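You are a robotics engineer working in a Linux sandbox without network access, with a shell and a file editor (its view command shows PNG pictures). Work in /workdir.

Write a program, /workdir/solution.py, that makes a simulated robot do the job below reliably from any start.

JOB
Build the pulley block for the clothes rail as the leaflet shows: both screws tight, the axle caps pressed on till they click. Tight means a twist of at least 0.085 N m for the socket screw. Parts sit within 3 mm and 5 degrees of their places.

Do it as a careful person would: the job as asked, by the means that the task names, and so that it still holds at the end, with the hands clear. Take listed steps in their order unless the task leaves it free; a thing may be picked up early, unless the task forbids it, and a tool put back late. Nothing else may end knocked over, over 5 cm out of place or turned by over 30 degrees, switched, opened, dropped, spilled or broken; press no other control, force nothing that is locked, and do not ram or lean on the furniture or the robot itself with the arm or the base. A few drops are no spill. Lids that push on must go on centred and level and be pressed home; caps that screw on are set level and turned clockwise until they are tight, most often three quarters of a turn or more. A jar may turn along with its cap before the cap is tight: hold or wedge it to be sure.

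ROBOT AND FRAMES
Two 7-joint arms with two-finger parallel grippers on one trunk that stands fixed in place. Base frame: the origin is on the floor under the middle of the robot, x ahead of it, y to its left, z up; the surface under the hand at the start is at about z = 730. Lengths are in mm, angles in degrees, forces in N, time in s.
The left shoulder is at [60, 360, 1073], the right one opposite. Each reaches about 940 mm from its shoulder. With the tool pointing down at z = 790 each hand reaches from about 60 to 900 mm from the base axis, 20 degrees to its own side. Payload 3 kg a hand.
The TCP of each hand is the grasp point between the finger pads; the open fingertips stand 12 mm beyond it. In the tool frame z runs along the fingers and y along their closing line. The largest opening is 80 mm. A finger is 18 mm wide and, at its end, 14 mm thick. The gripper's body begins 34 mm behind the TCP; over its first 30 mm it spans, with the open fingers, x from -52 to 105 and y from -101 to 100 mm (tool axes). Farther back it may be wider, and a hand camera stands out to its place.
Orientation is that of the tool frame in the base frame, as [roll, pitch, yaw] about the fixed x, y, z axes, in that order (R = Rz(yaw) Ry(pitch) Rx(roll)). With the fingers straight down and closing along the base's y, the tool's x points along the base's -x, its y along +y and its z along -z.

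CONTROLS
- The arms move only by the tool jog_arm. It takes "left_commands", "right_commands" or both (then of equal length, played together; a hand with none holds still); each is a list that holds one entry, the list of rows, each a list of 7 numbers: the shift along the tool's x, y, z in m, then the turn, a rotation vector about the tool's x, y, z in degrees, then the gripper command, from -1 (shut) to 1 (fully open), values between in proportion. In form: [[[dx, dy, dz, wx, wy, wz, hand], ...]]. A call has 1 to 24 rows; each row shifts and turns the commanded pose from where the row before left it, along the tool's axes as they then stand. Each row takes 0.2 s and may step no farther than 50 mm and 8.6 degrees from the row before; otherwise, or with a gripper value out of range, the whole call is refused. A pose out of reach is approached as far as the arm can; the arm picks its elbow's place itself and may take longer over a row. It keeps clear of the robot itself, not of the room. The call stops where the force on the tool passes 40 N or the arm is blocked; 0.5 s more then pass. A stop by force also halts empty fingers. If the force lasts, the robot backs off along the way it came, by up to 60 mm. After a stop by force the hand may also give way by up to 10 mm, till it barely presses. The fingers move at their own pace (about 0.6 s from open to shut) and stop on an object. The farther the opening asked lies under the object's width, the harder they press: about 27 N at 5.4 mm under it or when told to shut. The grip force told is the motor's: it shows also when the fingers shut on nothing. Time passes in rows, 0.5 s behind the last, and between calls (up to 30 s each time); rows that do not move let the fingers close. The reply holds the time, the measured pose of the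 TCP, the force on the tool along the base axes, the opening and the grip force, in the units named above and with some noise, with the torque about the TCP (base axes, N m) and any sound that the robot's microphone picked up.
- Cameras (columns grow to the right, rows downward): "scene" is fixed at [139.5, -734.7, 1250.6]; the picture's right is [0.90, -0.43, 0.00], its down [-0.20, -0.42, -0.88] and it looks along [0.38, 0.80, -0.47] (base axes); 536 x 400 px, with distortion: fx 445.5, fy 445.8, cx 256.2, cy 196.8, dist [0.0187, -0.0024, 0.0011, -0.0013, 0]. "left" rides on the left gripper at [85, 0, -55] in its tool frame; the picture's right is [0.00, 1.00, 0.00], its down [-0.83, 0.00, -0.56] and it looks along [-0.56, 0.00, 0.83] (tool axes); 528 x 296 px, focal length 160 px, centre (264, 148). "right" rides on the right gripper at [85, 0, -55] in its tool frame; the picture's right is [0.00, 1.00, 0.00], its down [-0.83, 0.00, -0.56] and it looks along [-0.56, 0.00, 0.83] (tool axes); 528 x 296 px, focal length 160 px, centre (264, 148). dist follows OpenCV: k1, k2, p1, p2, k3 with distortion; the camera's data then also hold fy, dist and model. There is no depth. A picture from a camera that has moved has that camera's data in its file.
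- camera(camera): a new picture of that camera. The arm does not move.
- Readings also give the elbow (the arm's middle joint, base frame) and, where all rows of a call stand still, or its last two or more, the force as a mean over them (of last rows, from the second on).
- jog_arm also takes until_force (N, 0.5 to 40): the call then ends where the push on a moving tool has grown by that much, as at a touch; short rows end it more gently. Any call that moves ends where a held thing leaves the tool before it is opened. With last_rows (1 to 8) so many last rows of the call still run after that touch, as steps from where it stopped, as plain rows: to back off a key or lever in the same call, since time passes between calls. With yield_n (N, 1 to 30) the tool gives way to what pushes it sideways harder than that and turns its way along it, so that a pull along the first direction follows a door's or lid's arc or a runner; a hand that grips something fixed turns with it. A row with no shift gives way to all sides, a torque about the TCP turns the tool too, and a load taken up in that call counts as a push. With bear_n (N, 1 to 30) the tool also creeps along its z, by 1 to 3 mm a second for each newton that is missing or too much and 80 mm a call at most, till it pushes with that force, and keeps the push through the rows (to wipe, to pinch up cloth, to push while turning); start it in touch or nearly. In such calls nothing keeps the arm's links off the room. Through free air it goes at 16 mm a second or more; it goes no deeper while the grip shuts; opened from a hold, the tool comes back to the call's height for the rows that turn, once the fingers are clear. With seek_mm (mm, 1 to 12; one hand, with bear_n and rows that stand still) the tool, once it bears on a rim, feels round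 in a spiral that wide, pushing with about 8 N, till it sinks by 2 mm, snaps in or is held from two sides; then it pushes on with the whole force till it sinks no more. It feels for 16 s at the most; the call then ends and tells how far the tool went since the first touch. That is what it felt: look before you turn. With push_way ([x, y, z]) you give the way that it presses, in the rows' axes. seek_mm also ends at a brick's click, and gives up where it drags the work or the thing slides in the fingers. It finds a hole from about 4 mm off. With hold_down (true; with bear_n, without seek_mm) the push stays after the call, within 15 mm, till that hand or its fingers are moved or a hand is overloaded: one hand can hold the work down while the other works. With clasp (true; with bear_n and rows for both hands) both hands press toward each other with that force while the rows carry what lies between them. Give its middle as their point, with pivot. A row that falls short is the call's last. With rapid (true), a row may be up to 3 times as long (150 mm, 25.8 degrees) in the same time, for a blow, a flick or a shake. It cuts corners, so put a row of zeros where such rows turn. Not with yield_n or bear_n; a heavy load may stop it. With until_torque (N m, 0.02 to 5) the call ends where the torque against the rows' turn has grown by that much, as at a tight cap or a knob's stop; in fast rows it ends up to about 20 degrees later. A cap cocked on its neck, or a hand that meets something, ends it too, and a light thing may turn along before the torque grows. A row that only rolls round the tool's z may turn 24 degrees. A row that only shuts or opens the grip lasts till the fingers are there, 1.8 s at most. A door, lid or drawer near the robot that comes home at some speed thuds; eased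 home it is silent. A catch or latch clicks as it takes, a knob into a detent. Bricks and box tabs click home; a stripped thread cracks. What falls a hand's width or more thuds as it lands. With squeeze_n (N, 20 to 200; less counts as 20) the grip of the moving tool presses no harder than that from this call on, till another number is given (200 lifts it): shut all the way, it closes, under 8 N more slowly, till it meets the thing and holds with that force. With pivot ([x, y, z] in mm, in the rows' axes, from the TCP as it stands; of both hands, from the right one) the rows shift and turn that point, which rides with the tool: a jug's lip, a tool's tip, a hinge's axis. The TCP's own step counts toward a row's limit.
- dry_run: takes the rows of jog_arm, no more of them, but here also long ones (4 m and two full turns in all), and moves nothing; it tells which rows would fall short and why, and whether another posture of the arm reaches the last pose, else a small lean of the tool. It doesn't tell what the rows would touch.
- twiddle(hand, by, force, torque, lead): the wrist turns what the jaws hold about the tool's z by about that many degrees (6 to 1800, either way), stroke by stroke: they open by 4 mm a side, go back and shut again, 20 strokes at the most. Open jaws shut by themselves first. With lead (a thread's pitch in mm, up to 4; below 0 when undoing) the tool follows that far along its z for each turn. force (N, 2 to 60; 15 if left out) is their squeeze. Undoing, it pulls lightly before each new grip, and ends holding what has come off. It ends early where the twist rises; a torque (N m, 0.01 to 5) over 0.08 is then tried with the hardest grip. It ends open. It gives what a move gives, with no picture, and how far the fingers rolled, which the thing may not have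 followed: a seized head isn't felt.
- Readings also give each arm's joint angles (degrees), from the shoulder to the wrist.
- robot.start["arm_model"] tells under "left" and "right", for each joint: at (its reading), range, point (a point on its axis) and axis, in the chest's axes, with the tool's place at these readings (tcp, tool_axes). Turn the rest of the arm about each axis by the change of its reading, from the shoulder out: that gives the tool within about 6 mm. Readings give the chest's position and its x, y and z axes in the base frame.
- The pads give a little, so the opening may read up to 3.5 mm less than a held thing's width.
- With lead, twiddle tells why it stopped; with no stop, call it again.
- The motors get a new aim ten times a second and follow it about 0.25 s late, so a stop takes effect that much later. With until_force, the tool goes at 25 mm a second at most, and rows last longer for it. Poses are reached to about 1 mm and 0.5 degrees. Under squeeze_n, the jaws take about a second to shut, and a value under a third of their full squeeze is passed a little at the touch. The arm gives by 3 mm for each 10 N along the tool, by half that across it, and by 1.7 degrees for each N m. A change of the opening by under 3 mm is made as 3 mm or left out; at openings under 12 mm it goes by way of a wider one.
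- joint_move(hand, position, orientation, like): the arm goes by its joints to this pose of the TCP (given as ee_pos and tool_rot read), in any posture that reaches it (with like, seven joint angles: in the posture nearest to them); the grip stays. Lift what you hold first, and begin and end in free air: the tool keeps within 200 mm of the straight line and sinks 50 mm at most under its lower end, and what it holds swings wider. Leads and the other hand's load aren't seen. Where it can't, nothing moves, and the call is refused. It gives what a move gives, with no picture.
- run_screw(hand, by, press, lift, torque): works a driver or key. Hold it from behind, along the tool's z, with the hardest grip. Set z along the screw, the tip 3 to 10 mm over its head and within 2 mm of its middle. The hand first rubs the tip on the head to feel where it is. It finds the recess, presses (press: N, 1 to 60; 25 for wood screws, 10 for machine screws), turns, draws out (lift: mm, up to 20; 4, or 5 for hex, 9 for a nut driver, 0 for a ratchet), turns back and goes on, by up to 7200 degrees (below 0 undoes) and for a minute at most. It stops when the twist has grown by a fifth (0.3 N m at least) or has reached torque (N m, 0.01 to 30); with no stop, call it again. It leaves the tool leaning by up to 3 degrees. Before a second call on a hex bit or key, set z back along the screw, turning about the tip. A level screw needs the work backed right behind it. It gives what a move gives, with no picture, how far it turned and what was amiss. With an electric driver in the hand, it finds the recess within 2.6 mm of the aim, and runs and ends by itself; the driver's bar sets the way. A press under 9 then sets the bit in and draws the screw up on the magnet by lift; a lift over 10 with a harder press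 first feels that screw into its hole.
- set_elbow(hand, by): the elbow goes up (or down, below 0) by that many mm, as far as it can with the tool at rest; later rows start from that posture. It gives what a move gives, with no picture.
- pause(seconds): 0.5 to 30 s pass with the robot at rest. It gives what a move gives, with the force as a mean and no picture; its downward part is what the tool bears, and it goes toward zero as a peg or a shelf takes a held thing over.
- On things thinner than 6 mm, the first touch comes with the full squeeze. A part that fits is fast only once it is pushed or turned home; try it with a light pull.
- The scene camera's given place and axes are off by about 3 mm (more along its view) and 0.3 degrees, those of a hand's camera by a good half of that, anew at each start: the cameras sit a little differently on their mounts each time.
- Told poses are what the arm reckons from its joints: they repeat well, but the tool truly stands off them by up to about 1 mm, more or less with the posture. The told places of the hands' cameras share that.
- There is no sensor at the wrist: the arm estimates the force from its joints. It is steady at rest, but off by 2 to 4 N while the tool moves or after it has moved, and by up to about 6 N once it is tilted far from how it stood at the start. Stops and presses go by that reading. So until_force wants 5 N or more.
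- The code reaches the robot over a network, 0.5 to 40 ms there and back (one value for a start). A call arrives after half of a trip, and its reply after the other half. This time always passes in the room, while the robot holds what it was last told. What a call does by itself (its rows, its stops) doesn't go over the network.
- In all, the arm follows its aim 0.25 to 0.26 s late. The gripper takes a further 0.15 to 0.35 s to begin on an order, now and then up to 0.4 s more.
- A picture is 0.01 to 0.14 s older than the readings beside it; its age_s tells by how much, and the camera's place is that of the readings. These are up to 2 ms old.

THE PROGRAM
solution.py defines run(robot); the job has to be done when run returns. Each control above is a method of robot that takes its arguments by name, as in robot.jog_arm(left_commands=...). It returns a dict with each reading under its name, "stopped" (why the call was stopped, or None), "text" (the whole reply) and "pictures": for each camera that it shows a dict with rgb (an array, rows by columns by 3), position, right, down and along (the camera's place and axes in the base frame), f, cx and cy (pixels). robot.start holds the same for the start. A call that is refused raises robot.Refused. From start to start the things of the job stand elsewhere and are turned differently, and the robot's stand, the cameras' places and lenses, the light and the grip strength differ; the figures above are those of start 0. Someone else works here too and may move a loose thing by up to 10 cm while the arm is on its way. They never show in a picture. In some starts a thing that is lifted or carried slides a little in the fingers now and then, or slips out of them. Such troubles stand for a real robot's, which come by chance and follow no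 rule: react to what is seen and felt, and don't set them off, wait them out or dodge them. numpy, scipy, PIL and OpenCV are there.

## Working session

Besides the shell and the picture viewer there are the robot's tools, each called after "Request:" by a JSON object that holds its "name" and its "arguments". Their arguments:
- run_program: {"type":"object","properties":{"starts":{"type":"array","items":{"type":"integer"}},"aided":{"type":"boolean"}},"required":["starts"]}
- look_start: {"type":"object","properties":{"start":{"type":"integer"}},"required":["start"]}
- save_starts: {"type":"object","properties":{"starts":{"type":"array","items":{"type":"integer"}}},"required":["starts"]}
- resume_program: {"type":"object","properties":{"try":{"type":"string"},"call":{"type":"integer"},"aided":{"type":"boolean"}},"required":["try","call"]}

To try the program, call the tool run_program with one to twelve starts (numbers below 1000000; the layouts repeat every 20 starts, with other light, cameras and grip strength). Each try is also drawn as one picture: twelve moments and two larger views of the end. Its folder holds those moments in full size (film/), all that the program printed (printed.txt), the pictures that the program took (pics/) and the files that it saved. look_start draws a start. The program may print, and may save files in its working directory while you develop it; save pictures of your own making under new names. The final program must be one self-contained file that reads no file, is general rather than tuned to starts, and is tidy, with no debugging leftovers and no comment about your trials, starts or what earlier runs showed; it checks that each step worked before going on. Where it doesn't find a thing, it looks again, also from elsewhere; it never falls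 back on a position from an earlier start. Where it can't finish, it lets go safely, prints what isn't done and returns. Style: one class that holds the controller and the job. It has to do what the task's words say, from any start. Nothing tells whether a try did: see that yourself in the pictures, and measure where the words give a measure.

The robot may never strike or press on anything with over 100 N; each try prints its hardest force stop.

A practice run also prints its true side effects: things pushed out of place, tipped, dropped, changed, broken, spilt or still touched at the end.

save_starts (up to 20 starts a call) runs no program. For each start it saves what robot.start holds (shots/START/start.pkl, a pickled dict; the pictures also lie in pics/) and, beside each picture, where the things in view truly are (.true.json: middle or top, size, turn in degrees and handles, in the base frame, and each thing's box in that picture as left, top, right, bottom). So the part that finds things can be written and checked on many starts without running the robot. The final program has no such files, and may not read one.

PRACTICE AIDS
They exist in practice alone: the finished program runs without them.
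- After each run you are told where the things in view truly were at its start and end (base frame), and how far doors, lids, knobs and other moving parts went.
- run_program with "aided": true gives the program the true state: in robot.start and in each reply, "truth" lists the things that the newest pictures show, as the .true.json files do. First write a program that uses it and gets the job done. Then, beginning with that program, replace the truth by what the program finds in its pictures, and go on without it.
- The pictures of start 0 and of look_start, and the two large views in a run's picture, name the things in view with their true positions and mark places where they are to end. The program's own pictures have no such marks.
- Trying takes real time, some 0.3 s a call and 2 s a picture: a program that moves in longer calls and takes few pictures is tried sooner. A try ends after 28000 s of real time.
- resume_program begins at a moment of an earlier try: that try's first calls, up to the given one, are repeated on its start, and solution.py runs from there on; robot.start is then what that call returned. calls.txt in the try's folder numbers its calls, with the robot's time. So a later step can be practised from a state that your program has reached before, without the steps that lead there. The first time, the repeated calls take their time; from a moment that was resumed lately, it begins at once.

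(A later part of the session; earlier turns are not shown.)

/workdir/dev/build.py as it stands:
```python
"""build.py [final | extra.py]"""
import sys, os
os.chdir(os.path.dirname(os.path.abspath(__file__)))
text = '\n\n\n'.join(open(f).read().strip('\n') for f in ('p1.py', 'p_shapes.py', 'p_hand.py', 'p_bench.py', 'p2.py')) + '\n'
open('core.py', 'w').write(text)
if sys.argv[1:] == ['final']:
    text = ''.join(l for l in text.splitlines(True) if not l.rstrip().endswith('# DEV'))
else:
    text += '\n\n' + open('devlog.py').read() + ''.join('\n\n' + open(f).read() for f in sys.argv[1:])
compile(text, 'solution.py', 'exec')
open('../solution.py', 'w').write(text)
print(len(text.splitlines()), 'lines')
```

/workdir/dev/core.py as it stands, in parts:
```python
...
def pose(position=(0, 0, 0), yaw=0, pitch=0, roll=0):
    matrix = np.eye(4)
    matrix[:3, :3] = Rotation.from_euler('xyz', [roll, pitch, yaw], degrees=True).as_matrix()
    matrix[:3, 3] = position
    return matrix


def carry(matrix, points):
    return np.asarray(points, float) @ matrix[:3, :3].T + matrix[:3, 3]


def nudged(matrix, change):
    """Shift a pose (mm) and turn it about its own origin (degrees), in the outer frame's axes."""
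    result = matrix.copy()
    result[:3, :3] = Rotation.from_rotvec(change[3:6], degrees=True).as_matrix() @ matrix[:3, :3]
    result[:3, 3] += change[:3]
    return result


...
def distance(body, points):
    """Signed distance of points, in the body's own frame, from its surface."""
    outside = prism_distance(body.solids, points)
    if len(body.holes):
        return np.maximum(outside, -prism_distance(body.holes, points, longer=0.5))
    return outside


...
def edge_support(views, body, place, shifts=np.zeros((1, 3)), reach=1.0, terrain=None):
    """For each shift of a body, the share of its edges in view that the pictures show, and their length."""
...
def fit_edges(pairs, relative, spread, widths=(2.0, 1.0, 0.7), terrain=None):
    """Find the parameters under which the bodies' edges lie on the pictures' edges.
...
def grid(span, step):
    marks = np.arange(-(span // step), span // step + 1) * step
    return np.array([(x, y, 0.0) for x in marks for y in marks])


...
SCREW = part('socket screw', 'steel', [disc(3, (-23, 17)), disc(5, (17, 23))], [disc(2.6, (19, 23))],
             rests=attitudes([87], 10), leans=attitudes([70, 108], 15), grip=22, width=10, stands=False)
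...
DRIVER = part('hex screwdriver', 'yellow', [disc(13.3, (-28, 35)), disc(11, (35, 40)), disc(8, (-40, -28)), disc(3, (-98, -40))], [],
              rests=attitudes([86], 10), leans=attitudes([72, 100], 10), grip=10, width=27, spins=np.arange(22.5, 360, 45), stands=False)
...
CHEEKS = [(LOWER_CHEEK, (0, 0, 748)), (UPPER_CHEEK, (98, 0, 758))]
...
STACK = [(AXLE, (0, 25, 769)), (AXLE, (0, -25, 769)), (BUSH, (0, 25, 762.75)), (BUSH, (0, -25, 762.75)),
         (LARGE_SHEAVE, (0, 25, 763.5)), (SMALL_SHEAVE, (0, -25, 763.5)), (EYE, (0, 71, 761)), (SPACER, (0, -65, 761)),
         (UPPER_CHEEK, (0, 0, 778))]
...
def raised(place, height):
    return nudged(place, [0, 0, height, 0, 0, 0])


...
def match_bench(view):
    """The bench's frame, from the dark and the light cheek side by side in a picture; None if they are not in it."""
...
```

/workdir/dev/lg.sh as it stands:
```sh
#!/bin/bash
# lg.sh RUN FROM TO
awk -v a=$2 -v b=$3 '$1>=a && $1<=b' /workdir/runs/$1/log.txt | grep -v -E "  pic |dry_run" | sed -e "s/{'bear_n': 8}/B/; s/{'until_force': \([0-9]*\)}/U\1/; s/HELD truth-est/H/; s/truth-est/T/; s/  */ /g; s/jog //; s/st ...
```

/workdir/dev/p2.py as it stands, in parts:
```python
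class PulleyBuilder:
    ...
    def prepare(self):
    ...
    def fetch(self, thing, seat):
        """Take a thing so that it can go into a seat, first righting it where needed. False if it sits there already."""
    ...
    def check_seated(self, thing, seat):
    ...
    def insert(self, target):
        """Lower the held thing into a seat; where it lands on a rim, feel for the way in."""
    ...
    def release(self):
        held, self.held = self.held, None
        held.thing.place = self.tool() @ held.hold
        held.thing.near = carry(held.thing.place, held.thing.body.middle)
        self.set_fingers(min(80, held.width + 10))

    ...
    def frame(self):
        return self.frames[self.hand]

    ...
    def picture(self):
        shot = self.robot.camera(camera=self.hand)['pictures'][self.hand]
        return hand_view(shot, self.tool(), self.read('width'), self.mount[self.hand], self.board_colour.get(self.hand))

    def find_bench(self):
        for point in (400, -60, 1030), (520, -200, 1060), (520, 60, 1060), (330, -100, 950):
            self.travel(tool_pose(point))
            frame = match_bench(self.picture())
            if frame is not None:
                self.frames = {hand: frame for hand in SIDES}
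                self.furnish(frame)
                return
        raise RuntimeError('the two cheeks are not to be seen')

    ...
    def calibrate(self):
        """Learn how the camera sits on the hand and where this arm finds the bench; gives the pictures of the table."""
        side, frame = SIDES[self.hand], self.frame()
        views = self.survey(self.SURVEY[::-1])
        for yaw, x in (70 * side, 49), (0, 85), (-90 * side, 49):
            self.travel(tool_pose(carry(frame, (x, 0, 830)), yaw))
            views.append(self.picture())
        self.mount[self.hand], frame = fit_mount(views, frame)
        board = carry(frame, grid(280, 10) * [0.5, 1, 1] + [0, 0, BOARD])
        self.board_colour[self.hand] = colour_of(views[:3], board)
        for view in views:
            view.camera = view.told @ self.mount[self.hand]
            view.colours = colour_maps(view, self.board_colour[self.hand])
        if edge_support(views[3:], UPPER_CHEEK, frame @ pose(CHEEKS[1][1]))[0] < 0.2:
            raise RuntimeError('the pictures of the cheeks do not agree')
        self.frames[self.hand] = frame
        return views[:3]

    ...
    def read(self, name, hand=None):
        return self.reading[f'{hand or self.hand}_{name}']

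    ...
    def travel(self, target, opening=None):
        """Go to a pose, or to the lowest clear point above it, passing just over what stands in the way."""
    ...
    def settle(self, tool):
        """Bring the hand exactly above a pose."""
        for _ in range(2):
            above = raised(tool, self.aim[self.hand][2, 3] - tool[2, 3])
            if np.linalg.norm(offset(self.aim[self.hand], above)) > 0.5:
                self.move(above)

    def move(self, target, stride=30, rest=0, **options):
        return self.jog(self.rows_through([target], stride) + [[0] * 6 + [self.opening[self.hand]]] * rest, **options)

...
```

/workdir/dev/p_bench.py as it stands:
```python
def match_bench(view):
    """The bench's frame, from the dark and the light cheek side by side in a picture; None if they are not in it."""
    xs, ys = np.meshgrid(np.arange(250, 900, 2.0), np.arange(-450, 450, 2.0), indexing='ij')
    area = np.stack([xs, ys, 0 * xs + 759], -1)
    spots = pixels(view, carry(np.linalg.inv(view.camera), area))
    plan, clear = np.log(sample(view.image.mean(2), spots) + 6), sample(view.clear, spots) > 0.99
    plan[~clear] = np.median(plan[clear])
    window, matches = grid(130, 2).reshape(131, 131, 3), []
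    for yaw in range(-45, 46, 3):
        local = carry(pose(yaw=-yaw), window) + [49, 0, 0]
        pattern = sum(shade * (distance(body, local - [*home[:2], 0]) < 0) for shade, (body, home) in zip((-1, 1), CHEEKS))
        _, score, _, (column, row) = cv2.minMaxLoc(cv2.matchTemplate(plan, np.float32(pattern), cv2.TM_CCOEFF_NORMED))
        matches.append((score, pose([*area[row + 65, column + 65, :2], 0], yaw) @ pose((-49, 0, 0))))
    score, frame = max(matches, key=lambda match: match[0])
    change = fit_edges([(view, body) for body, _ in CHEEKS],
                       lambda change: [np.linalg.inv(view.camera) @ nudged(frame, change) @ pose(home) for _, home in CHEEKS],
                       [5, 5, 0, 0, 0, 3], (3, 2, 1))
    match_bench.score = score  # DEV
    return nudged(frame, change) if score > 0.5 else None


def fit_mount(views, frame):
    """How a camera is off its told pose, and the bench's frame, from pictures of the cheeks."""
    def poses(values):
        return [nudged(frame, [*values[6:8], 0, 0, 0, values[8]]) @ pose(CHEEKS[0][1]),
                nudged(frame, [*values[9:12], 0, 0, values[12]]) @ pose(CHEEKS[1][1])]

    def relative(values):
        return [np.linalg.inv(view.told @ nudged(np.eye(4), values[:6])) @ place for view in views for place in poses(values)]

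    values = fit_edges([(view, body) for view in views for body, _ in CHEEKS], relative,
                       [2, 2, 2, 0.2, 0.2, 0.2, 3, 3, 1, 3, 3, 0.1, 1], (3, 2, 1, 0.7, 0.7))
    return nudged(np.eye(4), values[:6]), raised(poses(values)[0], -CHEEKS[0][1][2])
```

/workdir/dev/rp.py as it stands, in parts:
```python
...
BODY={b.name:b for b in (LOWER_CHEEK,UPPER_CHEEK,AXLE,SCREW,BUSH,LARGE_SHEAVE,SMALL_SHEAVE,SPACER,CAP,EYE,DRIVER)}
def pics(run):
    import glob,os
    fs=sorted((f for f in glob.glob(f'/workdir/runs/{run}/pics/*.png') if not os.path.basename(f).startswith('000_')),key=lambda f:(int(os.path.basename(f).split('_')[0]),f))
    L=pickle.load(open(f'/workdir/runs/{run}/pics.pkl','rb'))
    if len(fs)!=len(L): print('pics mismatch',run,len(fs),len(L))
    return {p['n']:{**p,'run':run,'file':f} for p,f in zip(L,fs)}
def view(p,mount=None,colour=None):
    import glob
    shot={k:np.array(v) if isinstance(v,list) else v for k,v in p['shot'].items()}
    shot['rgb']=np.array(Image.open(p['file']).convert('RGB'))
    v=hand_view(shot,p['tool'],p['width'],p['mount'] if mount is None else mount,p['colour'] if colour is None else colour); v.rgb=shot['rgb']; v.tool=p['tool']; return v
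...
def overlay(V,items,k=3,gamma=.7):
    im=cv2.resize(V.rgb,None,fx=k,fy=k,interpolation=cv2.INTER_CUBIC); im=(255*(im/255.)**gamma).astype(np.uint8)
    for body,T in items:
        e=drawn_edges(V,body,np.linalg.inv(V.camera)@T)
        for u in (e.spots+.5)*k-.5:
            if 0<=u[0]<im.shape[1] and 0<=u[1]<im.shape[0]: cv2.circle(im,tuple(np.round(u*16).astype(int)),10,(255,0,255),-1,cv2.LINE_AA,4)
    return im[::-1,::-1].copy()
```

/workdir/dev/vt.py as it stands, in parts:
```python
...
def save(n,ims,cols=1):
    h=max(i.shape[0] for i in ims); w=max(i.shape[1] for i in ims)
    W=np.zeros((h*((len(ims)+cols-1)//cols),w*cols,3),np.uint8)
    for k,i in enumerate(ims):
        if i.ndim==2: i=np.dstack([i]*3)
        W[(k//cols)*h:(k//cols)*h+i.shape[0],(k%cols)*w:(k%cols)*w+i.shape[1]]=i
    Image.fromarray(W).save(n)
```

```bash
cd /workdir; cat > dev/x_inhand.py <<'EOF'
def MAIN(b):
    b.attempt = 0
    b.prepare()
    def thing_of(body): return next(t for t in b.things if t.body is body)
    for body, spots in ((SCREW, [(98, 71, 764 + 23), (98, -65, 764 + 23)]), (DRIVER, [(20, -164, 792 + 98)])):
        t = thing_of(body)
        b.fetch(t, t.home)
        for spot in spots:
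            target = b.frame() @ pose(spot)
            target[:3, :3] = b.held.origin[:3, :3]
            tool = target @ np.linalg.inv(b.held.hold)
            b.travel(tool); b.settle(tool); b.picture()
            for h in 8, 4:
                b.move(raised(tool, h), stride=4); b.picture()
        b.insert(b.held.origin); b.release()
    for body, seat in STACK[0], STACK[2], STACK[4], STACK[6], STACK[7]:
        t = next(t for t in b.things if t.body is body)
        if not b.fetch(t, seat): continue
        tool = b.held.target @ np.linalg.inv(b.held.hold)
        b.travel(tool); b.settle(tool); b.picture()
        b.insert(b.held.target); b.release(); b.check_seated(t, seat)
EOF
cd dev; sed -i "s/for yaw, x in (70 \* side, 49), (0, 85), (-90 \* side, 49):/for yaw, x in (70 * side, 49), (0, 70), (-90 * side, 49):/" p2.py; python3 build.py x_inhand.py; ./lg.sh 014_start65 1 40 | head -50
```

```text
1204 lines
 1 3.0 l 12 [329.3 449.7 999.4] [0. 0. -0.] F [0.2, 0.9, 1.4] w 80.1 
 2 5.3 r 9 [399.9 -60.4 1030.3] [0. 0. 0.] F [-0.7, -1.9, -0.3] w 80.1 
 3 5.3 CALIBRATE right
 4 8.9 r 12 [326.4 -343.8 960.3] [0.1 0. 0. ] F [-1.3, -0.5, 0.1] w 80.1 
 6 11.1 r 8 [436.7 -203.4 950.4] [0.1 0. 0. ] F [-2.3, -1.4, -0.3] w 80.1 
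 8 13.6 r 9 [236.2 -174.1 949.9] [0.1 0. 0. ] F [-0.9, -1.2, -0.7] w 80.1 
 10 15.8 r 11 [381.3 -36.6 867.3] [-56.9 0.2 -0.2] F [-1.8, -0.3, 0.1] w 80.1 
 10 15.8 SNAG RuntimeError('the right hand did not get through')
 11 16.7 r 1 [381.5 -36.6 888.3] [-56.9 0.2 -0.2] F [-1.3, 0.6, -1.3] w 80.1 
 12 19.3 r 10 [400.3 -60. 1029.3] [0.1 -0.2 0.1] F [-1.3, 1.7, -1.7] w 80.1 
 13 19.3 CALIBRATE right
 14 22.6 r 12 [325.2 -347. 959.5] [0. -0.2 0.1] F [-0.2, -0.6, 0.3] w 80.1 
 16 24.8 r 8 [435.4 -206.5 949.4] [0. 0.1 -0. ] F [-1.9, -0.8, 0.6] w 80.1 
 18 26.7 r 9 [242. -178.2 949.8] [0. -0.1 -0. ] F [0.4, 0.7, -0.1] w 80.1 
 20 29.4 r 11 [413.7 -6.9 829.5] [-70.2 0.3 -0.1] F [-1.9, -0.3, 0.2] w 80.1 
 22 32.2 r 11 [449.5 -6.3 829.7] [0. 0.2 -0.1] F [-2.1, -0.9, -0.5] w 80.1 
 24 35.5 r 14 [413.8 -6.2 830.2] [90. -0.1 0.1] F [-0.2, 0.0, 0.6] w 80.1 
 25 35.5 SNAG RuntimeError('the pictures of the cheeks do not agree')
 26 37.1 r 1 [413.9 -6.6 847.2] [89.9 -0.1 0.1] F [-1.2, -1.0, -2.5] w 80.1 
 27 40.4 r 14 [400.1 -59.7 1030.5] [0. 0.1 0. ] F [-2.1, -0.2, 1.1] w 80.1 
 28 40.4 CALIBRATE right
 29 43.7 r 12 [328.3 -347.2 960.7] [0.1 0.1 0. ] F [-0.8, 1.0, 0.3] w 80.1 
 31 45.9 r 8 [438.7 -206.8 949.8] [0.1 0.1 0. ] F [-1.6, -1.1, -0.8] w 80.1 
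 33 47.9 r 9 [241.8 -177.7 949.7] [0. -0.1 -0. ] F [-1.5, -0.9, 0.2] w 80.1 
 35 50.6 r 11 [416.5 -7.9 829.5] [-70.1 -0.1 -0.1] F [-0.8, 1.4, 0.9] w 80.1 
 37 53.4 r 11 [452.9 -7.7 829.6] [-0.3 0.5 -0.1] F [-3.3, -0.5, 0.4] w 80.1 
 39 56.7 r 14 [416.6 -7.8 830. ] [90. 0.1 0.1] F [0.1, 1.5, -0.5] w 80.1 
 40 56.7 SNAG RuntimeError('the pictures of the cheeks do not agree')
```

```bash
cd /workdir/dev; sed -i "s/(0, 70), (-90/(0, 85), (-90/" p2.py; python3 build.py x_inhand.py; cat t_bench.py; cat vt.py; python3 - <<'EOF'
from rp import *
P=pics('014_start65'); p=P[3]; V=view(p)
fr=match_bench(V); print(fr[:2,3],match_bench.score,[t for t in p['truth'] if 'cheek' in t['name']])
Image.fromarray(overlay(V,[(b,fr@pose(h)) for b,h in CHEEKS],2)).save('/tmp/a.png')
EOF
```

```text
1204 lines
from core import *
import pickle,time,json,glob
for s in range(0,44,3):
    S=pickle.load(open(f'../shots/{s}/start.pkl','rb'))
    T=[t for f in glob.glob(f'../shots/{s}/pics/*.true.json') for t in json.load(open(f))['things'] if t['name']=='lower cheek'][0]
    for h in SIDES:
        t=time.time(); v=hand_view(S['pictures'][h],pose(S[h+'_ee_pos'],*S[h+'_tool_rot'][::-1]),80,np.eye(4),None); F=match_bench(v)
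        print(s,h,round(match_bench.score,2),None if F is None else (np.round(carry(F,(0,2,748))-T['centre'],1),round(np.degrees(F[1,0]),1)),round(time.time()-t,1))
import numpy as np, cv2, json, pickle
from PIL import Image
def load(path):
    d=json.load(open(path+'.json')); d={k:(np.array(v) if isinstance(v,list) else v) for k,v in d.items()}
    d['rgb']=np.array(Image.open(path+'.png').convert('RGB')); return d
def proj(c,P):
    q=np.asarray(P,float)-c['position']; z=q@c['along']; x=q@c['right']/z; y=q@c['down']/z
    if 'dist' in c:
        k1,k2,p1,p2,k3=c['dist']; r2=x*x+y*y; s=1+k1*r2+k2*r2*r2+k3*r2**3
        x,y=x*s+2*p1*x*y+p2*(r2+2*x*x),y*s+p1*(r2+2*y*y)+2*p2*x*y
    return np.stack([c['cx']+c['f']*x,c['cy']+c.get('fy',c['f'])*y],-1)
def ortho(c,x,y,z,hx,hy,s=6,grid=10,gain=1.0,off=-0.5):
    xs=x+hx-(np.arange(int(2*hx*s))+.5)/s; ys=y+hy-(np.arange(int(2*hy*s))+.5)/s
    X,Y=np.meshgrid(xs,ys,indexing='ij'); uv=proj(c,np.stack([X,Y,0*X+z],-1)).astype(np.float32)+off
    im=cv2.remap(c['rgb'],uv[...,0],uv[...,1],cv2.INTER_CUBIC)
    im=np.clip(255*(im/255.)**(1/gain),0,255).astype(np.uint8)
    if grid:
        for gx in np.arange(-(hx//grid)*grid,hx+.1,grid):
            for gy in np.arange(-(hy//grid)*grid,hy+.1,grid):
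                cv2.drawMarker(im,(int((hy-gy)*s),int((hx-gx)*s)),(255,0,0) if gx==0 or gy==0 else (0,255,255),cv2.MARKER_CROSS,5,1)
    return im
def save(n,ims,cols=1):
    h=max(i.shape[0] for i in ims); w=max(i.shape[1] for i in ims)
    W=np.zeros((h*((len(ims)+cols-1)//cols),w*cols,3),np.uint8)
    for k,i in enumerate(ims):
        if i.ndim==2: i=np.dstack([i]*3)
        W[(k//cols)*h:(k//cols)*h+i.shape[0],(k%cols)*w:(k%cols)*w+i.shape[1]]=i
    Image.fromarray(W).save(n)
[365.1  -3.8] 0.6727977991104126 [{'name': 'upper cheek', 'centre': [723.0, 51.0, 758.0], 'size': [178.0, 52.0, 12.0], 'yaw': -90.0, 'tilt': 0, 'foot_top_z': [752.0, 764.0]}, {'name': 'lower cheek', 'centre': [625.0, 51.0, 748.0], 'size': [178.0, 52.0, 12.0], 'yaw': -90.0, 'tilt': 0, 'foot_top_z': [742.0, 754.0]}]
```

View /tmp/a.png

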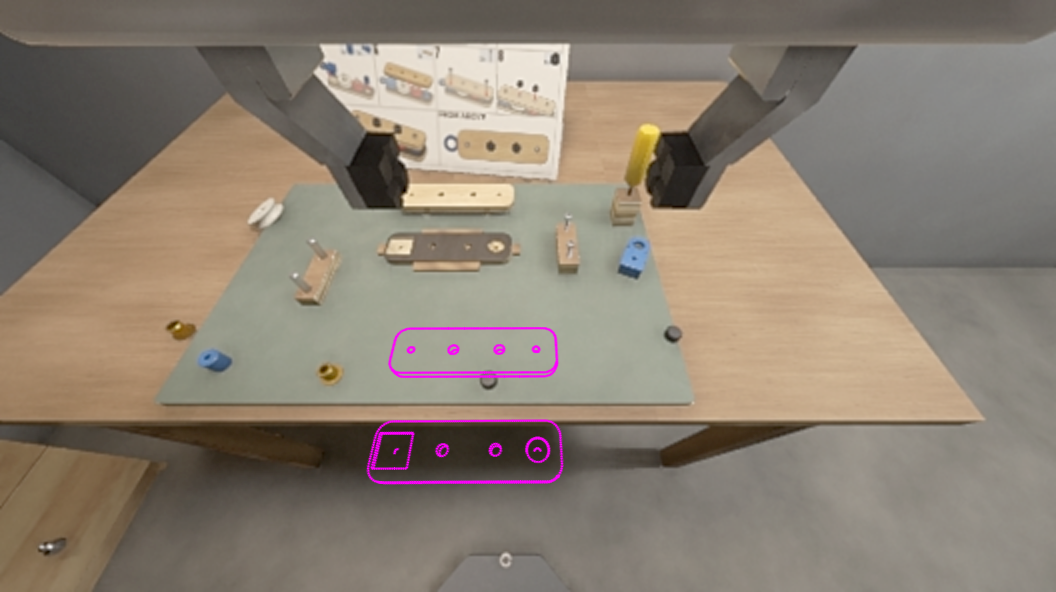

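```bash
cd /workdir/dev; python3 - <<'EOF'
s=open('p_bench.py').read()
old=s[s.index("    window, matches = grid"):s.index("    score, frame = max(")]
new='''    window, matches = grid(130, 2).reshape(131, 131, 3), []
    for yaw in range(-45, 46, 3):
        local, scores = carry(pose(yaw=-yaw), window) + [49, 0, 0], []
        for shade, (body, home) in zip((-1, 1), CHEEKS):
            gaps = distance(body, local - [*home[:2], 0])
            scores.append(cv2.matchTemplate(plan, np.float32(shade * (gaps < 0)), cv2.TM_CCOEFF_NORMED, mask=np.float32(gaps < 30)))
        _, score, _, (column, row) = cv2.minMaxLoc(np.nan_to_num(np.minimum(*scores), posinf=0).clip(-1, 1))
        matches.append((score, pose([*area[row + 65, column + 65, :2], 0], yaw) @ pose((-49, 0, 0))))
'''
s=s.replace(old,new)
s=s.replace("    plan[~clear] = np.median(plan[clear])\n","    plan[~clear] = np.resize(plan[clear], (~clear).sum())\n")
open('p_bench.py','w').write(s)
s=open('p2.py').read()
s=s.replace("for point in (400, -60, 1030), (520, -200, 1060), (520, 60, 1060), (330, -100, 950):","for point in (500, -40, 1030), (600, -200, 1060), (600, 60, 1060), (380, -100, 1000):")
open('p2.py','w').write(s)
EOF
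python3 build.py x_inhand.py; cat > t_bench2.py <<'EOF'
from rp import *
import glob,sys
for r in sorted(glob.glob('../runs/01[4-9]*')+glob.glob('../runs/0[2-9]*')):
    try: p=list(pics(r.split('/')[-1]).values())[0]
    except Exception as e: continue
    t=time.time(); V=view(p); fr=match_bench(V); T=[t for t in p['truth'] if 'lower cheek' in t['name']]
    print(r,round(match_bench.score,2),None if fr is None or not T else carry(fr,(0,2,748))-T[0]['centre'],round(time.time()-t,1))
EOF
python3 t_bench2.py; python3 t_bench.py
```

```text
1206 lines
../runs/014_start60 0.5 None 1.2
../runs/014_start62 0.49 None 1.1
../runs/014_start64 0.49 None 1.1
../runs/014_start65 0.49 None 1.1
../runs/014_start67 0.48 None 1.1
../runs/014_start69 0.49 None 1.1
../runs/014_start72 0.52 [ 0.8 -1.2  0. ] 1.1
../runs/014_start77 0.48 None 1.1
0 left 0.36 None 1.1
0 right 0.51 (array([3.1, 0.3, 0. ]), np.float64(0.3)) 1.1
3 left 0.33 None 1.1
3 right 0.58 (array([ 2. , -3.4,  0. ]), np.float64(-0.1)) 1.1
6 left 0.28 None 1.1
6 right 0.37 None 1.1
9 left 0.49 None 1.1
9 right 0.56 (array([-0.3,  0.8, -0. ]), np.float64(0.2)) 1.1
12 left 0.39 None 1.1
12 right 0.54 (array([ 1.3,  0.3, -0. ]), np.float64(-0.2)) 1.1
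15 left 0.29 None 1.1
15 right 0.43 None 1.1
18 left 0.42 None 1.1
18 right 0.62 (array([-2.6, -1.5,  0. ]), np.float64(0.1)) 1.1
21 left 0.32 None 1.1
21 right 0.29 None 1.1Traceback (most recent call last):
  File "/workdir/dev/t_bench.py", line 4, in <module>
    S=pickle.load(open(f'../shots/{s}/start.pkl','rb'))
                  ~~~~^^^^^^^^^^^^^^^^^^^^^^^^^^^^^^^^
FileNotFoundError: [Errno 2] No such file or directory: '../shots/24/start.pkl'
```

```bash
cd /workdir/dev; python3 - <<'EOF'
s=open('p_bench.py').read()
s=s.replace("    plan[~clear] = np.resize(plan[clear], (~clear).sum())\n","    plan[~clear] = np.median(plan[clear])\n")
s=s.replace("cv2.TM_CCOEFF_NORMED, mask=np.float32(gaps < 30)))","cv2.TM_CCOEFF_NORMED))")
s=s.replace("np.float32(shade * (gaps < 0))","np.float32(shade * (gaps < 0))")
old=s[s.index("    window, matches = grid"):s.index("def fit_mount")]
new='''    plan -= cv2.blur(plan, (41, 41))
    window, matches = grid(110, 2).reshape(111, 111, 3), []
    for yaw in range(-45, 46, 3):
        local = carry(pose(yaw=-yaw), window) + [49, 0, 0]
        masks = [np.float32(distance(body, local - [*home[:2], 0]) < 0) for body, home in CHEEKS]
        dark, light = (cv2.filter2D(np.clip(plan, -0.3, 0.3), -1, mask / mask.sum()) for mask in masks)
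        _, score, _, (column, row) = cv2.minMaxLoc(np.minimum(-dark, light))
        matches.append((score, pose([*area[row, column, :2], 0], yaw) @ pose((-49, 0, 0))))
    frame = max(matches, key=lambda match: match[0])[1]
    frame = nudged(frame, fit_edges([(view, body) for body, _ in CHEEKS],
                                    lambda change: [np.linalg.inv(view.camera) @ nudged(frame, change) @ pose(home) for _, home in CHEEKS],
                                    [5, 5, 0, 0, 0, 3], (3, 2, 1)))
    share = min(edge_support([view], body, frame @ pose(home))[0][0] for body, home in CHEEKS)
    match_bench.score = share  # DEV
    return frame if share > 0.3 else None


'''
s=s.replace(old,new); open('p_bench.py','w').write(s)
EOF
python3 build.py x_inhand.py; python3 t_bench2.py; sed -i 's/range(0,44,3)/range(0,22,2)/' t_bench.py; python3 t_bench.py
```

```text
1207 lines
../runs/014_start60 0.7 [-0.2 -0.1  0. ] 0.6
../runs/014_start62 0.65 [3.8 1.4 0. ] 0.6
../runs/014_start64 0.79 [ 1.2 -0.7  0. ] 0.6
../runs/014_start65 0.7 [-0.3  0.4  0. ] 0.6
../runs/014_start67 0.71 [3.5 0.  0. ] 0.6
../runs/014_start69 0.73 [ 0.7 -1.1 -0. ] 0.6
../runs/014_start72 0.69 [ 0.8 -1.1  0. ] 0.6
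../runs/014_start77 0.62 [-1.6 -0.2  0. ] 0.6
0 left 0.3 None 0.6
0 right 0.16 None 0.5
2 left 0.19 None 0.5
2 right 0.68 (array([-0.8, -1.4,  0. ]), np.float64(-0.0)) 0.5
4 left 0.76 (array([ 2.6, -3.2,  0. ]), np.float64(0.1)) 0.6
4 right 0.74 (array([ 1.3,  3.3, -0. ]), np.float64(0.1)) 0.5
6 left 0.28 None 0.6
6 right 0.22 None 0.5
8 left 0.23 None 0.6
8 right 0.67 (array([-2.6, -1.5,  0. ]), np.float64(0.3)) 0.5
10 left 0.78 (array([-0.7, -0.6,  0. ]), np.float64(0.2)) 0.5
10 right 0.74 (array([ 1.5, -1.3,  0. ]), np.float64(0.1)) 0.5
12 left 0.3 None 0.6
12 right 0.73 (array([ 1.3,  0.5, -0. ]), np.float64(-0.3)) 0.6
14 left 0.27 None 0.6
14 right 0.71 (array([-3.2, -2.8,  0. ]), np.float64(0.3)) 0.6
16 left 0.3 None 0.6
16 right 0.77 (array([-1.2, -1.2,  0. ]), np.float64(0.2)) 0.6
18 left 0.25 None 0.6
18 right 0.71 (array([-2.6, -1.5,  0. ]), np.float64(0.2)) 0.6
20 left 0.28 None 0.6
20 right 0.15 None 0.6
```

```bash
cd /workdir/dev; sed -i 's/return frame if share > 0.3 else None/return frame if share > 0.48 else None/' p_bench.py; python3 build.py x_inhand.py
```

```text
1207 lines
```

Request:
{"name": "run_program", "arguments": {"starts": [65,62,67], "aided": true}}

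```text
start 65: the program ran to its end; ended at 82 s after 42 calls; force stops 0; side effects: pulley screw0 is still touched; picture: runs/015_start65/film.png
truly, at the start (base frame, mm): upper cheek middle [723.0, 51.0, 758.0], turned -90.0 degrees; axle middle [545.0, 215.0, 769.0], turned -90.0 degrees; flanged bush middle [441.0, 158.0, 751.0], turned -95.0 degrees; large sheave middle [697.0, 346.0, 747.0], turned 101.0 degrees; axle middle [600.0, 215.0, 769.0], turned -90.0 degrees; flanged bush middle [501.0, 369.0, 739.0], turned 2.0 degrees; small sheave middle [738.0, 181.0, 749.0], turned -108.0 degrees; hanging eye middle [607.0, -208.0, 753.0], turned 155.0 degrees; spacer middle [453.0, 286.0, 753.0], turned 47.0 degrees; axle cap middle [489.0, -233.0, 748.0], turned -86.0 degrees; socket screw middle [595.0, -115.0, 769.0], turned -90.0 degrees; axle cap middle [433.0, -18.0, 748.0], turned 48.0 degrees; socket screw middle [645.0, -115.0, 769.0], turned -90.0 degrees; hex screwdriver middle [690.0, -205.0, 815.0], turned -90.0 degrees; lower cheek middle [625.0, 51.0, 748.0], turned -90.0 degrees; pulley board middle [595.0, 50.0, 760.0], turned -90.0 degrees
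truly, at the end (base frame, mm): upper cheek middle [723.0, 51.0, 758.0], turned -90.0 degrees; axle middle [545.0, 215.0, 769.0], turned -90.0 degrees; flanged bush middle [441.0, 158.0, 751.0], turned -95.0 degrees; large sheave middle [697.0, 346.0, 747.0], turned 101.0 degrees; axle middle [600.0, 215.0, 769.0], turned -90.0 degrees; flanged bush middle [501.0, 369.0, 739.0], turned 2.0 degrees; small sheave middle [738.0, 181.0, 749.0], turned -108.0 degrees; hanging eye middle [607.0, -208.0, 753.0], turned 155.0 degrees; spacer middle [453.0, 286.0, 753.0], turned 47.0 degrees; axle cap middle [489.0, -233.0, 748.0], turned -86.0 degrees; socket screw middle [716.0, 107.0, 798.0], turned -85.0 degrees; axle cap middle [433.0, -18.0, 748.0], turned 48.0 degrees; socket screw middle [645.0, -115.0, 769.0], turned -90.0 degrees; lower cheek middle [625.0, 51.0, 748.0], turned -90.0 degrees; pulley board middle [595.0, 50.0, 760.0], turned -90.0 degrees; pulley leaflet middle [923.0, 86.0, 863.0], turned -97.0 degrees
Traceback (most recent call last):
  File "solution.py", line 1168, in run
    try: MAIN(b)
         ~~~~^^^
  File "solution.py", line 1198, in MAIN
    b.travel(tool); b.settle(tool); b.picture()
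    ~~~~~~~~^^^^^^
  File "solution.py", line 1028, in travel
    raise RuntimeError(f'the {self.hand} hand did not get through')
RuntimeError: the right hand did not get through

start 62: the program ran to its end; ended at 298 s after 195 calls; force stops 0; side effects: none; picture: runs/015_start62/film.png
truly, at the start (base frame, mm): upper cheek middle [573.0, -49.0, 758.0], turned -90.0 degrees; axle middle [395.0, 115.0, 769.0], turned -90.0 degrees; flanged bush middle [274.0, 46.0, 751.0], turned -74.0 degrees; large sheave middle [568.0, 109.0, 749.0], turned 171.0 degrees; axle middle [450.0, 115.0, 769.0], turned -90.0 degrees; flanged bush middle [417.0, 182.0, 751.0], turned 142.0 degrees; small sheave middle [610.0, 182.0, 749.0], turned 125.0 degrees; hanging eye middle [298.0, -100.0, 753.0], turned 65.0 degrees; spacer middle [307.0, -291.0, 753.0], turned 124.0 degrees; axle cap middle [379.0, -403.0, 736.0], turned 23.0 degrees; socket screw middle [445.0, -215.0, 769.0], turned -90.0 degrees; axle cap middle [444.0, -391.0, 736.0], turned -114.0 degrees; socket screw middle [495.0, -215.0, 769.0], turned -90.0 degrees; hex screwdriver middle [540.0, -305.0, 815.0], turned -90.0 degrees; lower cheek middle [475.0, -49.0, 748.0], turned -90.0 degrees; pulley board middle [445.0, -50.0, 760.0], turned -90.0 degrees
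truly, at the end (base frame, mm): upper cheek middle [573.0, -49.0, 758.0], turned -90.0 degrees; axle middle [395.0, 115.0, 769.0], turned -90.0 degrees; flanged bush middle [475.0, -27.0, 763.0], turned -74.0 degrees; large sheave middle [475.0, -27.0, 763.0], turned 157.0 degrees; axle middle [475.0, -26.0, 769.0], turned -89.0 degrees; flanged bush middle [417.0, 182.0, 751.0], turned 142.0 degrees; small sheave middle [610.0, 182.0, 749.0], turned 125.0 degrees; hanging eye middle [474.0, 35.0, 761.0], turned -89.0 degrees; spacer middle [475.0, -117.0, 761.0], turned 120.0 degrees; axle cap middle [379.0, -403.0, 736.0], turned 23.0 degrees; socket screw middle [445.0, -215.0, 769.0], turned -89.0 degrees; axle cap middle [444.0, -391.0, 736.0], turned -114.0 degrees; socket screw middle [495.0, -215.0, 769.0], turned -90.0 degrees; lower cheek middle [475.0, -49.0, 748.0], turned -89.0 degrees; pulley board middle [445.0, -50.0, 760.0], turned -90.0 degrees; pulley leaflet middle [780.0, -155.0, 863.0], turned -86.0 degrees

start 67: the program ran to its end; ended at 274 s after 179 calls; force stops 0; side effects: none; picture: runs/015_start67/film.png
truly, at the start (base frame, mm): upper cheek middle [623.0, -49.0, 758.0], turned -90.0 degrees; axle middle [445.0, 115.0, 769.0], turned -90.0 degrees; flanged bush middle [358.0, 173.0, 751.0], turned 95.0 degrees; large sheave middle [587.0, 283.0, 737.0], turned 51.0 degrees; axle middle [500.0, 115.0, 769.0], turned -90.0 degrees; flanged bush middle [349.0, 93.0, 751.0], turned 91.0 degrees; small sheave middle [552.0, 115.0, 749.0], turned 18.0 degrees; hanging eye middle [387.0, 273.0, 741.0], turned 53.0 degrees; spacer middle [537.0, -282.0, 753.0], turned -38.0 degrees; axle cap middle [458.0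, -120.0, 748.0], turned -139.0 degrees; socket screw middle [495.0, -215.0, 769.0], turned -90.0 degrees; axle cap middle [410.0, -155.0, 748.0], turned 44.0 degrees; socket screw middle [545.0, -215.0, 769.0], turned -90.0 degrees; hex screwdriver middle [590.0, -305.0, 815.0], turned -90.0 degrees; pulley leaflet middle [828.0, -157.0, 863.0], turned -95.0 degrees; lower cheek middle [525.0, -49.0, 748.0], turned -90.0 degrees
truly, at the end (base frame, mm): upper cheek middle [623.0, -49.0, 758.0], turned -90.0 degrees; axle middle [445.0, 115.0, 769.0], turned -90.0 degrees; flanged bush middle [358.0, 173.0, 751.0], turned 95.0 degrees; large sheave middle [525.0, -26.0, 763.0], turned 53.0 degrees; axle middle [525.0, -26.0, 769.0], turned -89.0 degrees; flanged bush middle [525.0, -26.0, 763.0], turned 107.0 degrees; small sheave middle [552.0, 115.0, 749.0], turned 18.0 degrees; hanging eye middle [524.0, 36.0, 761.0], turned -90.0 degrees; spacer middle [526.0, -115.0, 761.0], turned -16.0 degrees; axle cap middle [458.0, -120.0, 748.0], turned -139.0 degrees; socket screw middle [494.0, -215.0, 769.0], turned -90.0 degrees; axle cap middle [410.0, -155.0, 748.0], turned 44.0 degrees; socket screw middle [545.0, -215.0, 769.0], turned -90.0 degrees; lower cheek middle [525.0, -49.0, 748.0], turned -89.0 degrees; pulley board middle [495.0, -50.0, 760.0], turned -90.0 degrees; hex screwdriver middle [591.0, -305.0, 815.0], turned -90.0 degrees
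```

```bash
cd /workdir/dev; cat > t_held.py <<'EOF'
from rp import *
import sys, vt
ims=[]
for r in sys.argv[2:]:
    for n,p in pics(r).items():
        if p['held'] and p['held'][0] in sys.argv[1].split(','):
            V=view(p); body=BODY[p['held'][0]]; T=p['tool']@p['held'][1]
            im=overlay(V,[],5); 
            ims.append(im[60*5:210*5,224*5:304*5]); cv2.putText(ims[-1],str(n),(5,20),0,.7,(0,255,255),2)
vt.save('/tmp/a.png',ims[:10],5)
EOF
python3 t_held.py "socket screw,hex screwdriver" 015_start62 015_start67; ./lg.sh 015_start62 38 85 | grep -v -E "confirm|TAKE|ways"
```

```text
 39 75.1 r 5 U7 [446.6 -214.8 796.3] [74.9 0.2 -0.1] F [0.3, -0.2, -0.8] w 23.8 
 40 76.4 r 2 [446.6 -214.6 796.3] [74.9 0.1 -0.1] F [0.2, -0.4, -0.7] w 8.9 
 41 77.2 r 1 [446.1 -214.6 824.7] [75. 0.2 -0.1] F [0.7, -0.1, -1.2] w 8.9 H [-1.1 -0.4 0.8] tilt 2 yaw -90 
 42 79.9 r 11 [573.6 20.6 825.2] [75. 0.1 -0.1] F [-0.6, 0.2, -1.3] w 8.9 H [-0.7 -0.6 0.3] tilt 2 yaw -90 
 44 80.6 r 1 [573.9 20.5 823.2] [74.9 0.1 -0.1] F [-0.8, 1.0, -0.2] w 8.9 H [-1. -0.5 0.3] tilt 2 yaw -90 
 46 81.6 r 2 [573.4 20.5 818.2] [74.9 0.1 -0.1] F [-0.3, -0.2, -0.8] w 8.9 H [-0.5 -0.5 0.3] tilt 2 yaw -90 
 48 82.3 r 1 [573.7 20.2 824.9] [74.9 0.1 -0.1] F [-1.2, -0.5, -1.5] w 8.9 H [-0.8 -0.2 0.6] tilt 2 yaw -90 
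 49 84.2 r 7 [573.8 -115.5 824.1] [75.1 -0.1 0.2] F [0.7, 0.4, -1.9] w 8.9 H [-0.7 -0.6 0.4] tilt 2 yaw -90 
 51 85.0 r 1 [573.8 -115.4 821.7] [75.1 -0.1 0.2] F [-0.3, 0.3, -1.2] w 8.9 H [-0.7 -0.7 0.8] tilt 3 yaw -90 
 53 85.8 r 1 [573.2 -115.7 818. ] [75.1 -0.1 0.2] F [0.9, 1.0, -1.0] w 8.9 H [-0.1 -0.4 0.5] tilt 3 yaw -90 
 54 85.8 INSERT right 
 55 86.5 r 1 [573.2 -115.8 824.1] [75.1 -0.1 0.2] F [0.7, 0.2, -1.5] w 8.9 H [-0.1 -0.3 0.4] tilt 2 yaw -90 
 56 88.6 r 8 [446.3 -215.1 824.3] [75.1 0.3 -0. ] F [1.2, 0.6, -1.5] w 8.9 H [-0.3 0.2 0.2] tilt 2 yaw -90 
 57 91.7 r 11 U6 [447.1 -214.7 795.9] [75.1 0.3 -0. ] F [-0.7, -0.1, 0.6] w 8.9 H [-1.1 -0.2 0.6] tilt 2 yaw -89 STOP
 58 93.0 r 2 [447.2 -214.7 795.9] [75.1 0.3 -0. ] F [-0.3, 0.3, 0.1] w 18.8 
 58 93.0 FIND right hex screwdriver (65, -254, 844)
 59 93.7 r 1 [446.6 -214.5 819. ] [75.1 0.1 -0.1] F [1.3, -0.4, -1.6] w 18.8 
 60 95.8 r 8 [543.6 -271.4 933.8] [81.4 -0.2 0.1] F [0.0, 0.2, -0.1] w 18.8 
 62 98.8 r 12 [573.2 -302.1 933.8] [6.6 -0.4 0.3] F [0.5, 0.1, -0.7] w 18.8 
 65 101.8 r 10 [540.8 -305.9 906.3] [67.4 -0.2 0.2] F [0.7, 0.7, -0.4] w 40.9 
 67 104.9 r 12 U7 [540.3 -305.4 858.8] [67.4 0.2 -0.1] F [0.3, -0.4, -0.2] w 40.9 
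 68 106.2 r 2 [540.3 -305.4 858.8] [67.4 0.2 -0.1] F [0.2, -0.6, 0.0] w 25.4 
 69 107.1 r 2 [540.4 -305.7 913.6] [67.4 0.3 -0.1] F [0.3, 0.5, -2.6] w 25.4 H [0.4 0.3 0.3] tilt 0 yaw -90 
 70 108.8 r 6 [495.1 -215.5 915.2] [67.4 0.2 -0.1] F [0.6, 0.2, -1.7] w 25.4 H [-0.4 0. -0.3] tilt 0 yaw -90 
 72 109.6 r 1 [495.1 -215.7 912.7] [67.4 0.2 -0.1] F [-0.3, -0.4, -0.5] w 25.4 H [-0.4 0.2 0.2] tilt 0 yaw -90 
 74 110.3 r 1 [495.3 -216.3 909.3] [67.3 0.2 -0.1] F [1.4, -0.1, -1.6] w 25.4 H [0.4 0.8 -0.4] tilt 0 yaw -90 
 75 110.3 INSERT right 
 76 111.1 r 1 [495.7 -215.8 915.6] [67.4 0.2 -0.1] F [0.1, 0.5, -1.1] w 25.4 H [0. 0.3 0.3] tilt 0 yaw -90 
 77 112.8 r 6 [539.9 -306.3 912.4] [67.4 0.2 -0.1] F [-0.5, 1.1, -1.6] w 25.4 H [-0.2 0.8 0.5] tilt 0 yaw -90 
 78 117.5 r 19 U6 [540.2 -305.8 858.7] [67.4 0.2 -0.1] F [0.9, 0.2, 0.2] w 25.4 H [-0.5 0.3 0.2] tilt 0 yaw -90 STOP
 79 118.6 r 2 [540.2 -305.8 858.7] [67.4 0.2 -0.1] F [1.0, 0.3, 0.2] w 35.6 
 79 118.6 FIND right axle (0, 25, 769)
 80 119.5 r 2 [540. -305.5 906.2] [67.4 0.1 -0.1] F [1.0, -0.7, -0.8] w 35.6 
 81 122.5 r 12 [331.3 -450.6 999.8] [0.3 0.1 0. ] F [0.8, 1.3, -0.7] w 35.6 
 82 126.0 l 15 [484.6 113.4 823.1] [-2.4 0.1 -0.1] F [0.4, 0.3, 0.8] w 79.9 
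 84 129.0 l 12 [456.9 80.7 822.7] [-77.1 0. -0.2] F [0.9, 0.2, -0.2] w 79.9 
```

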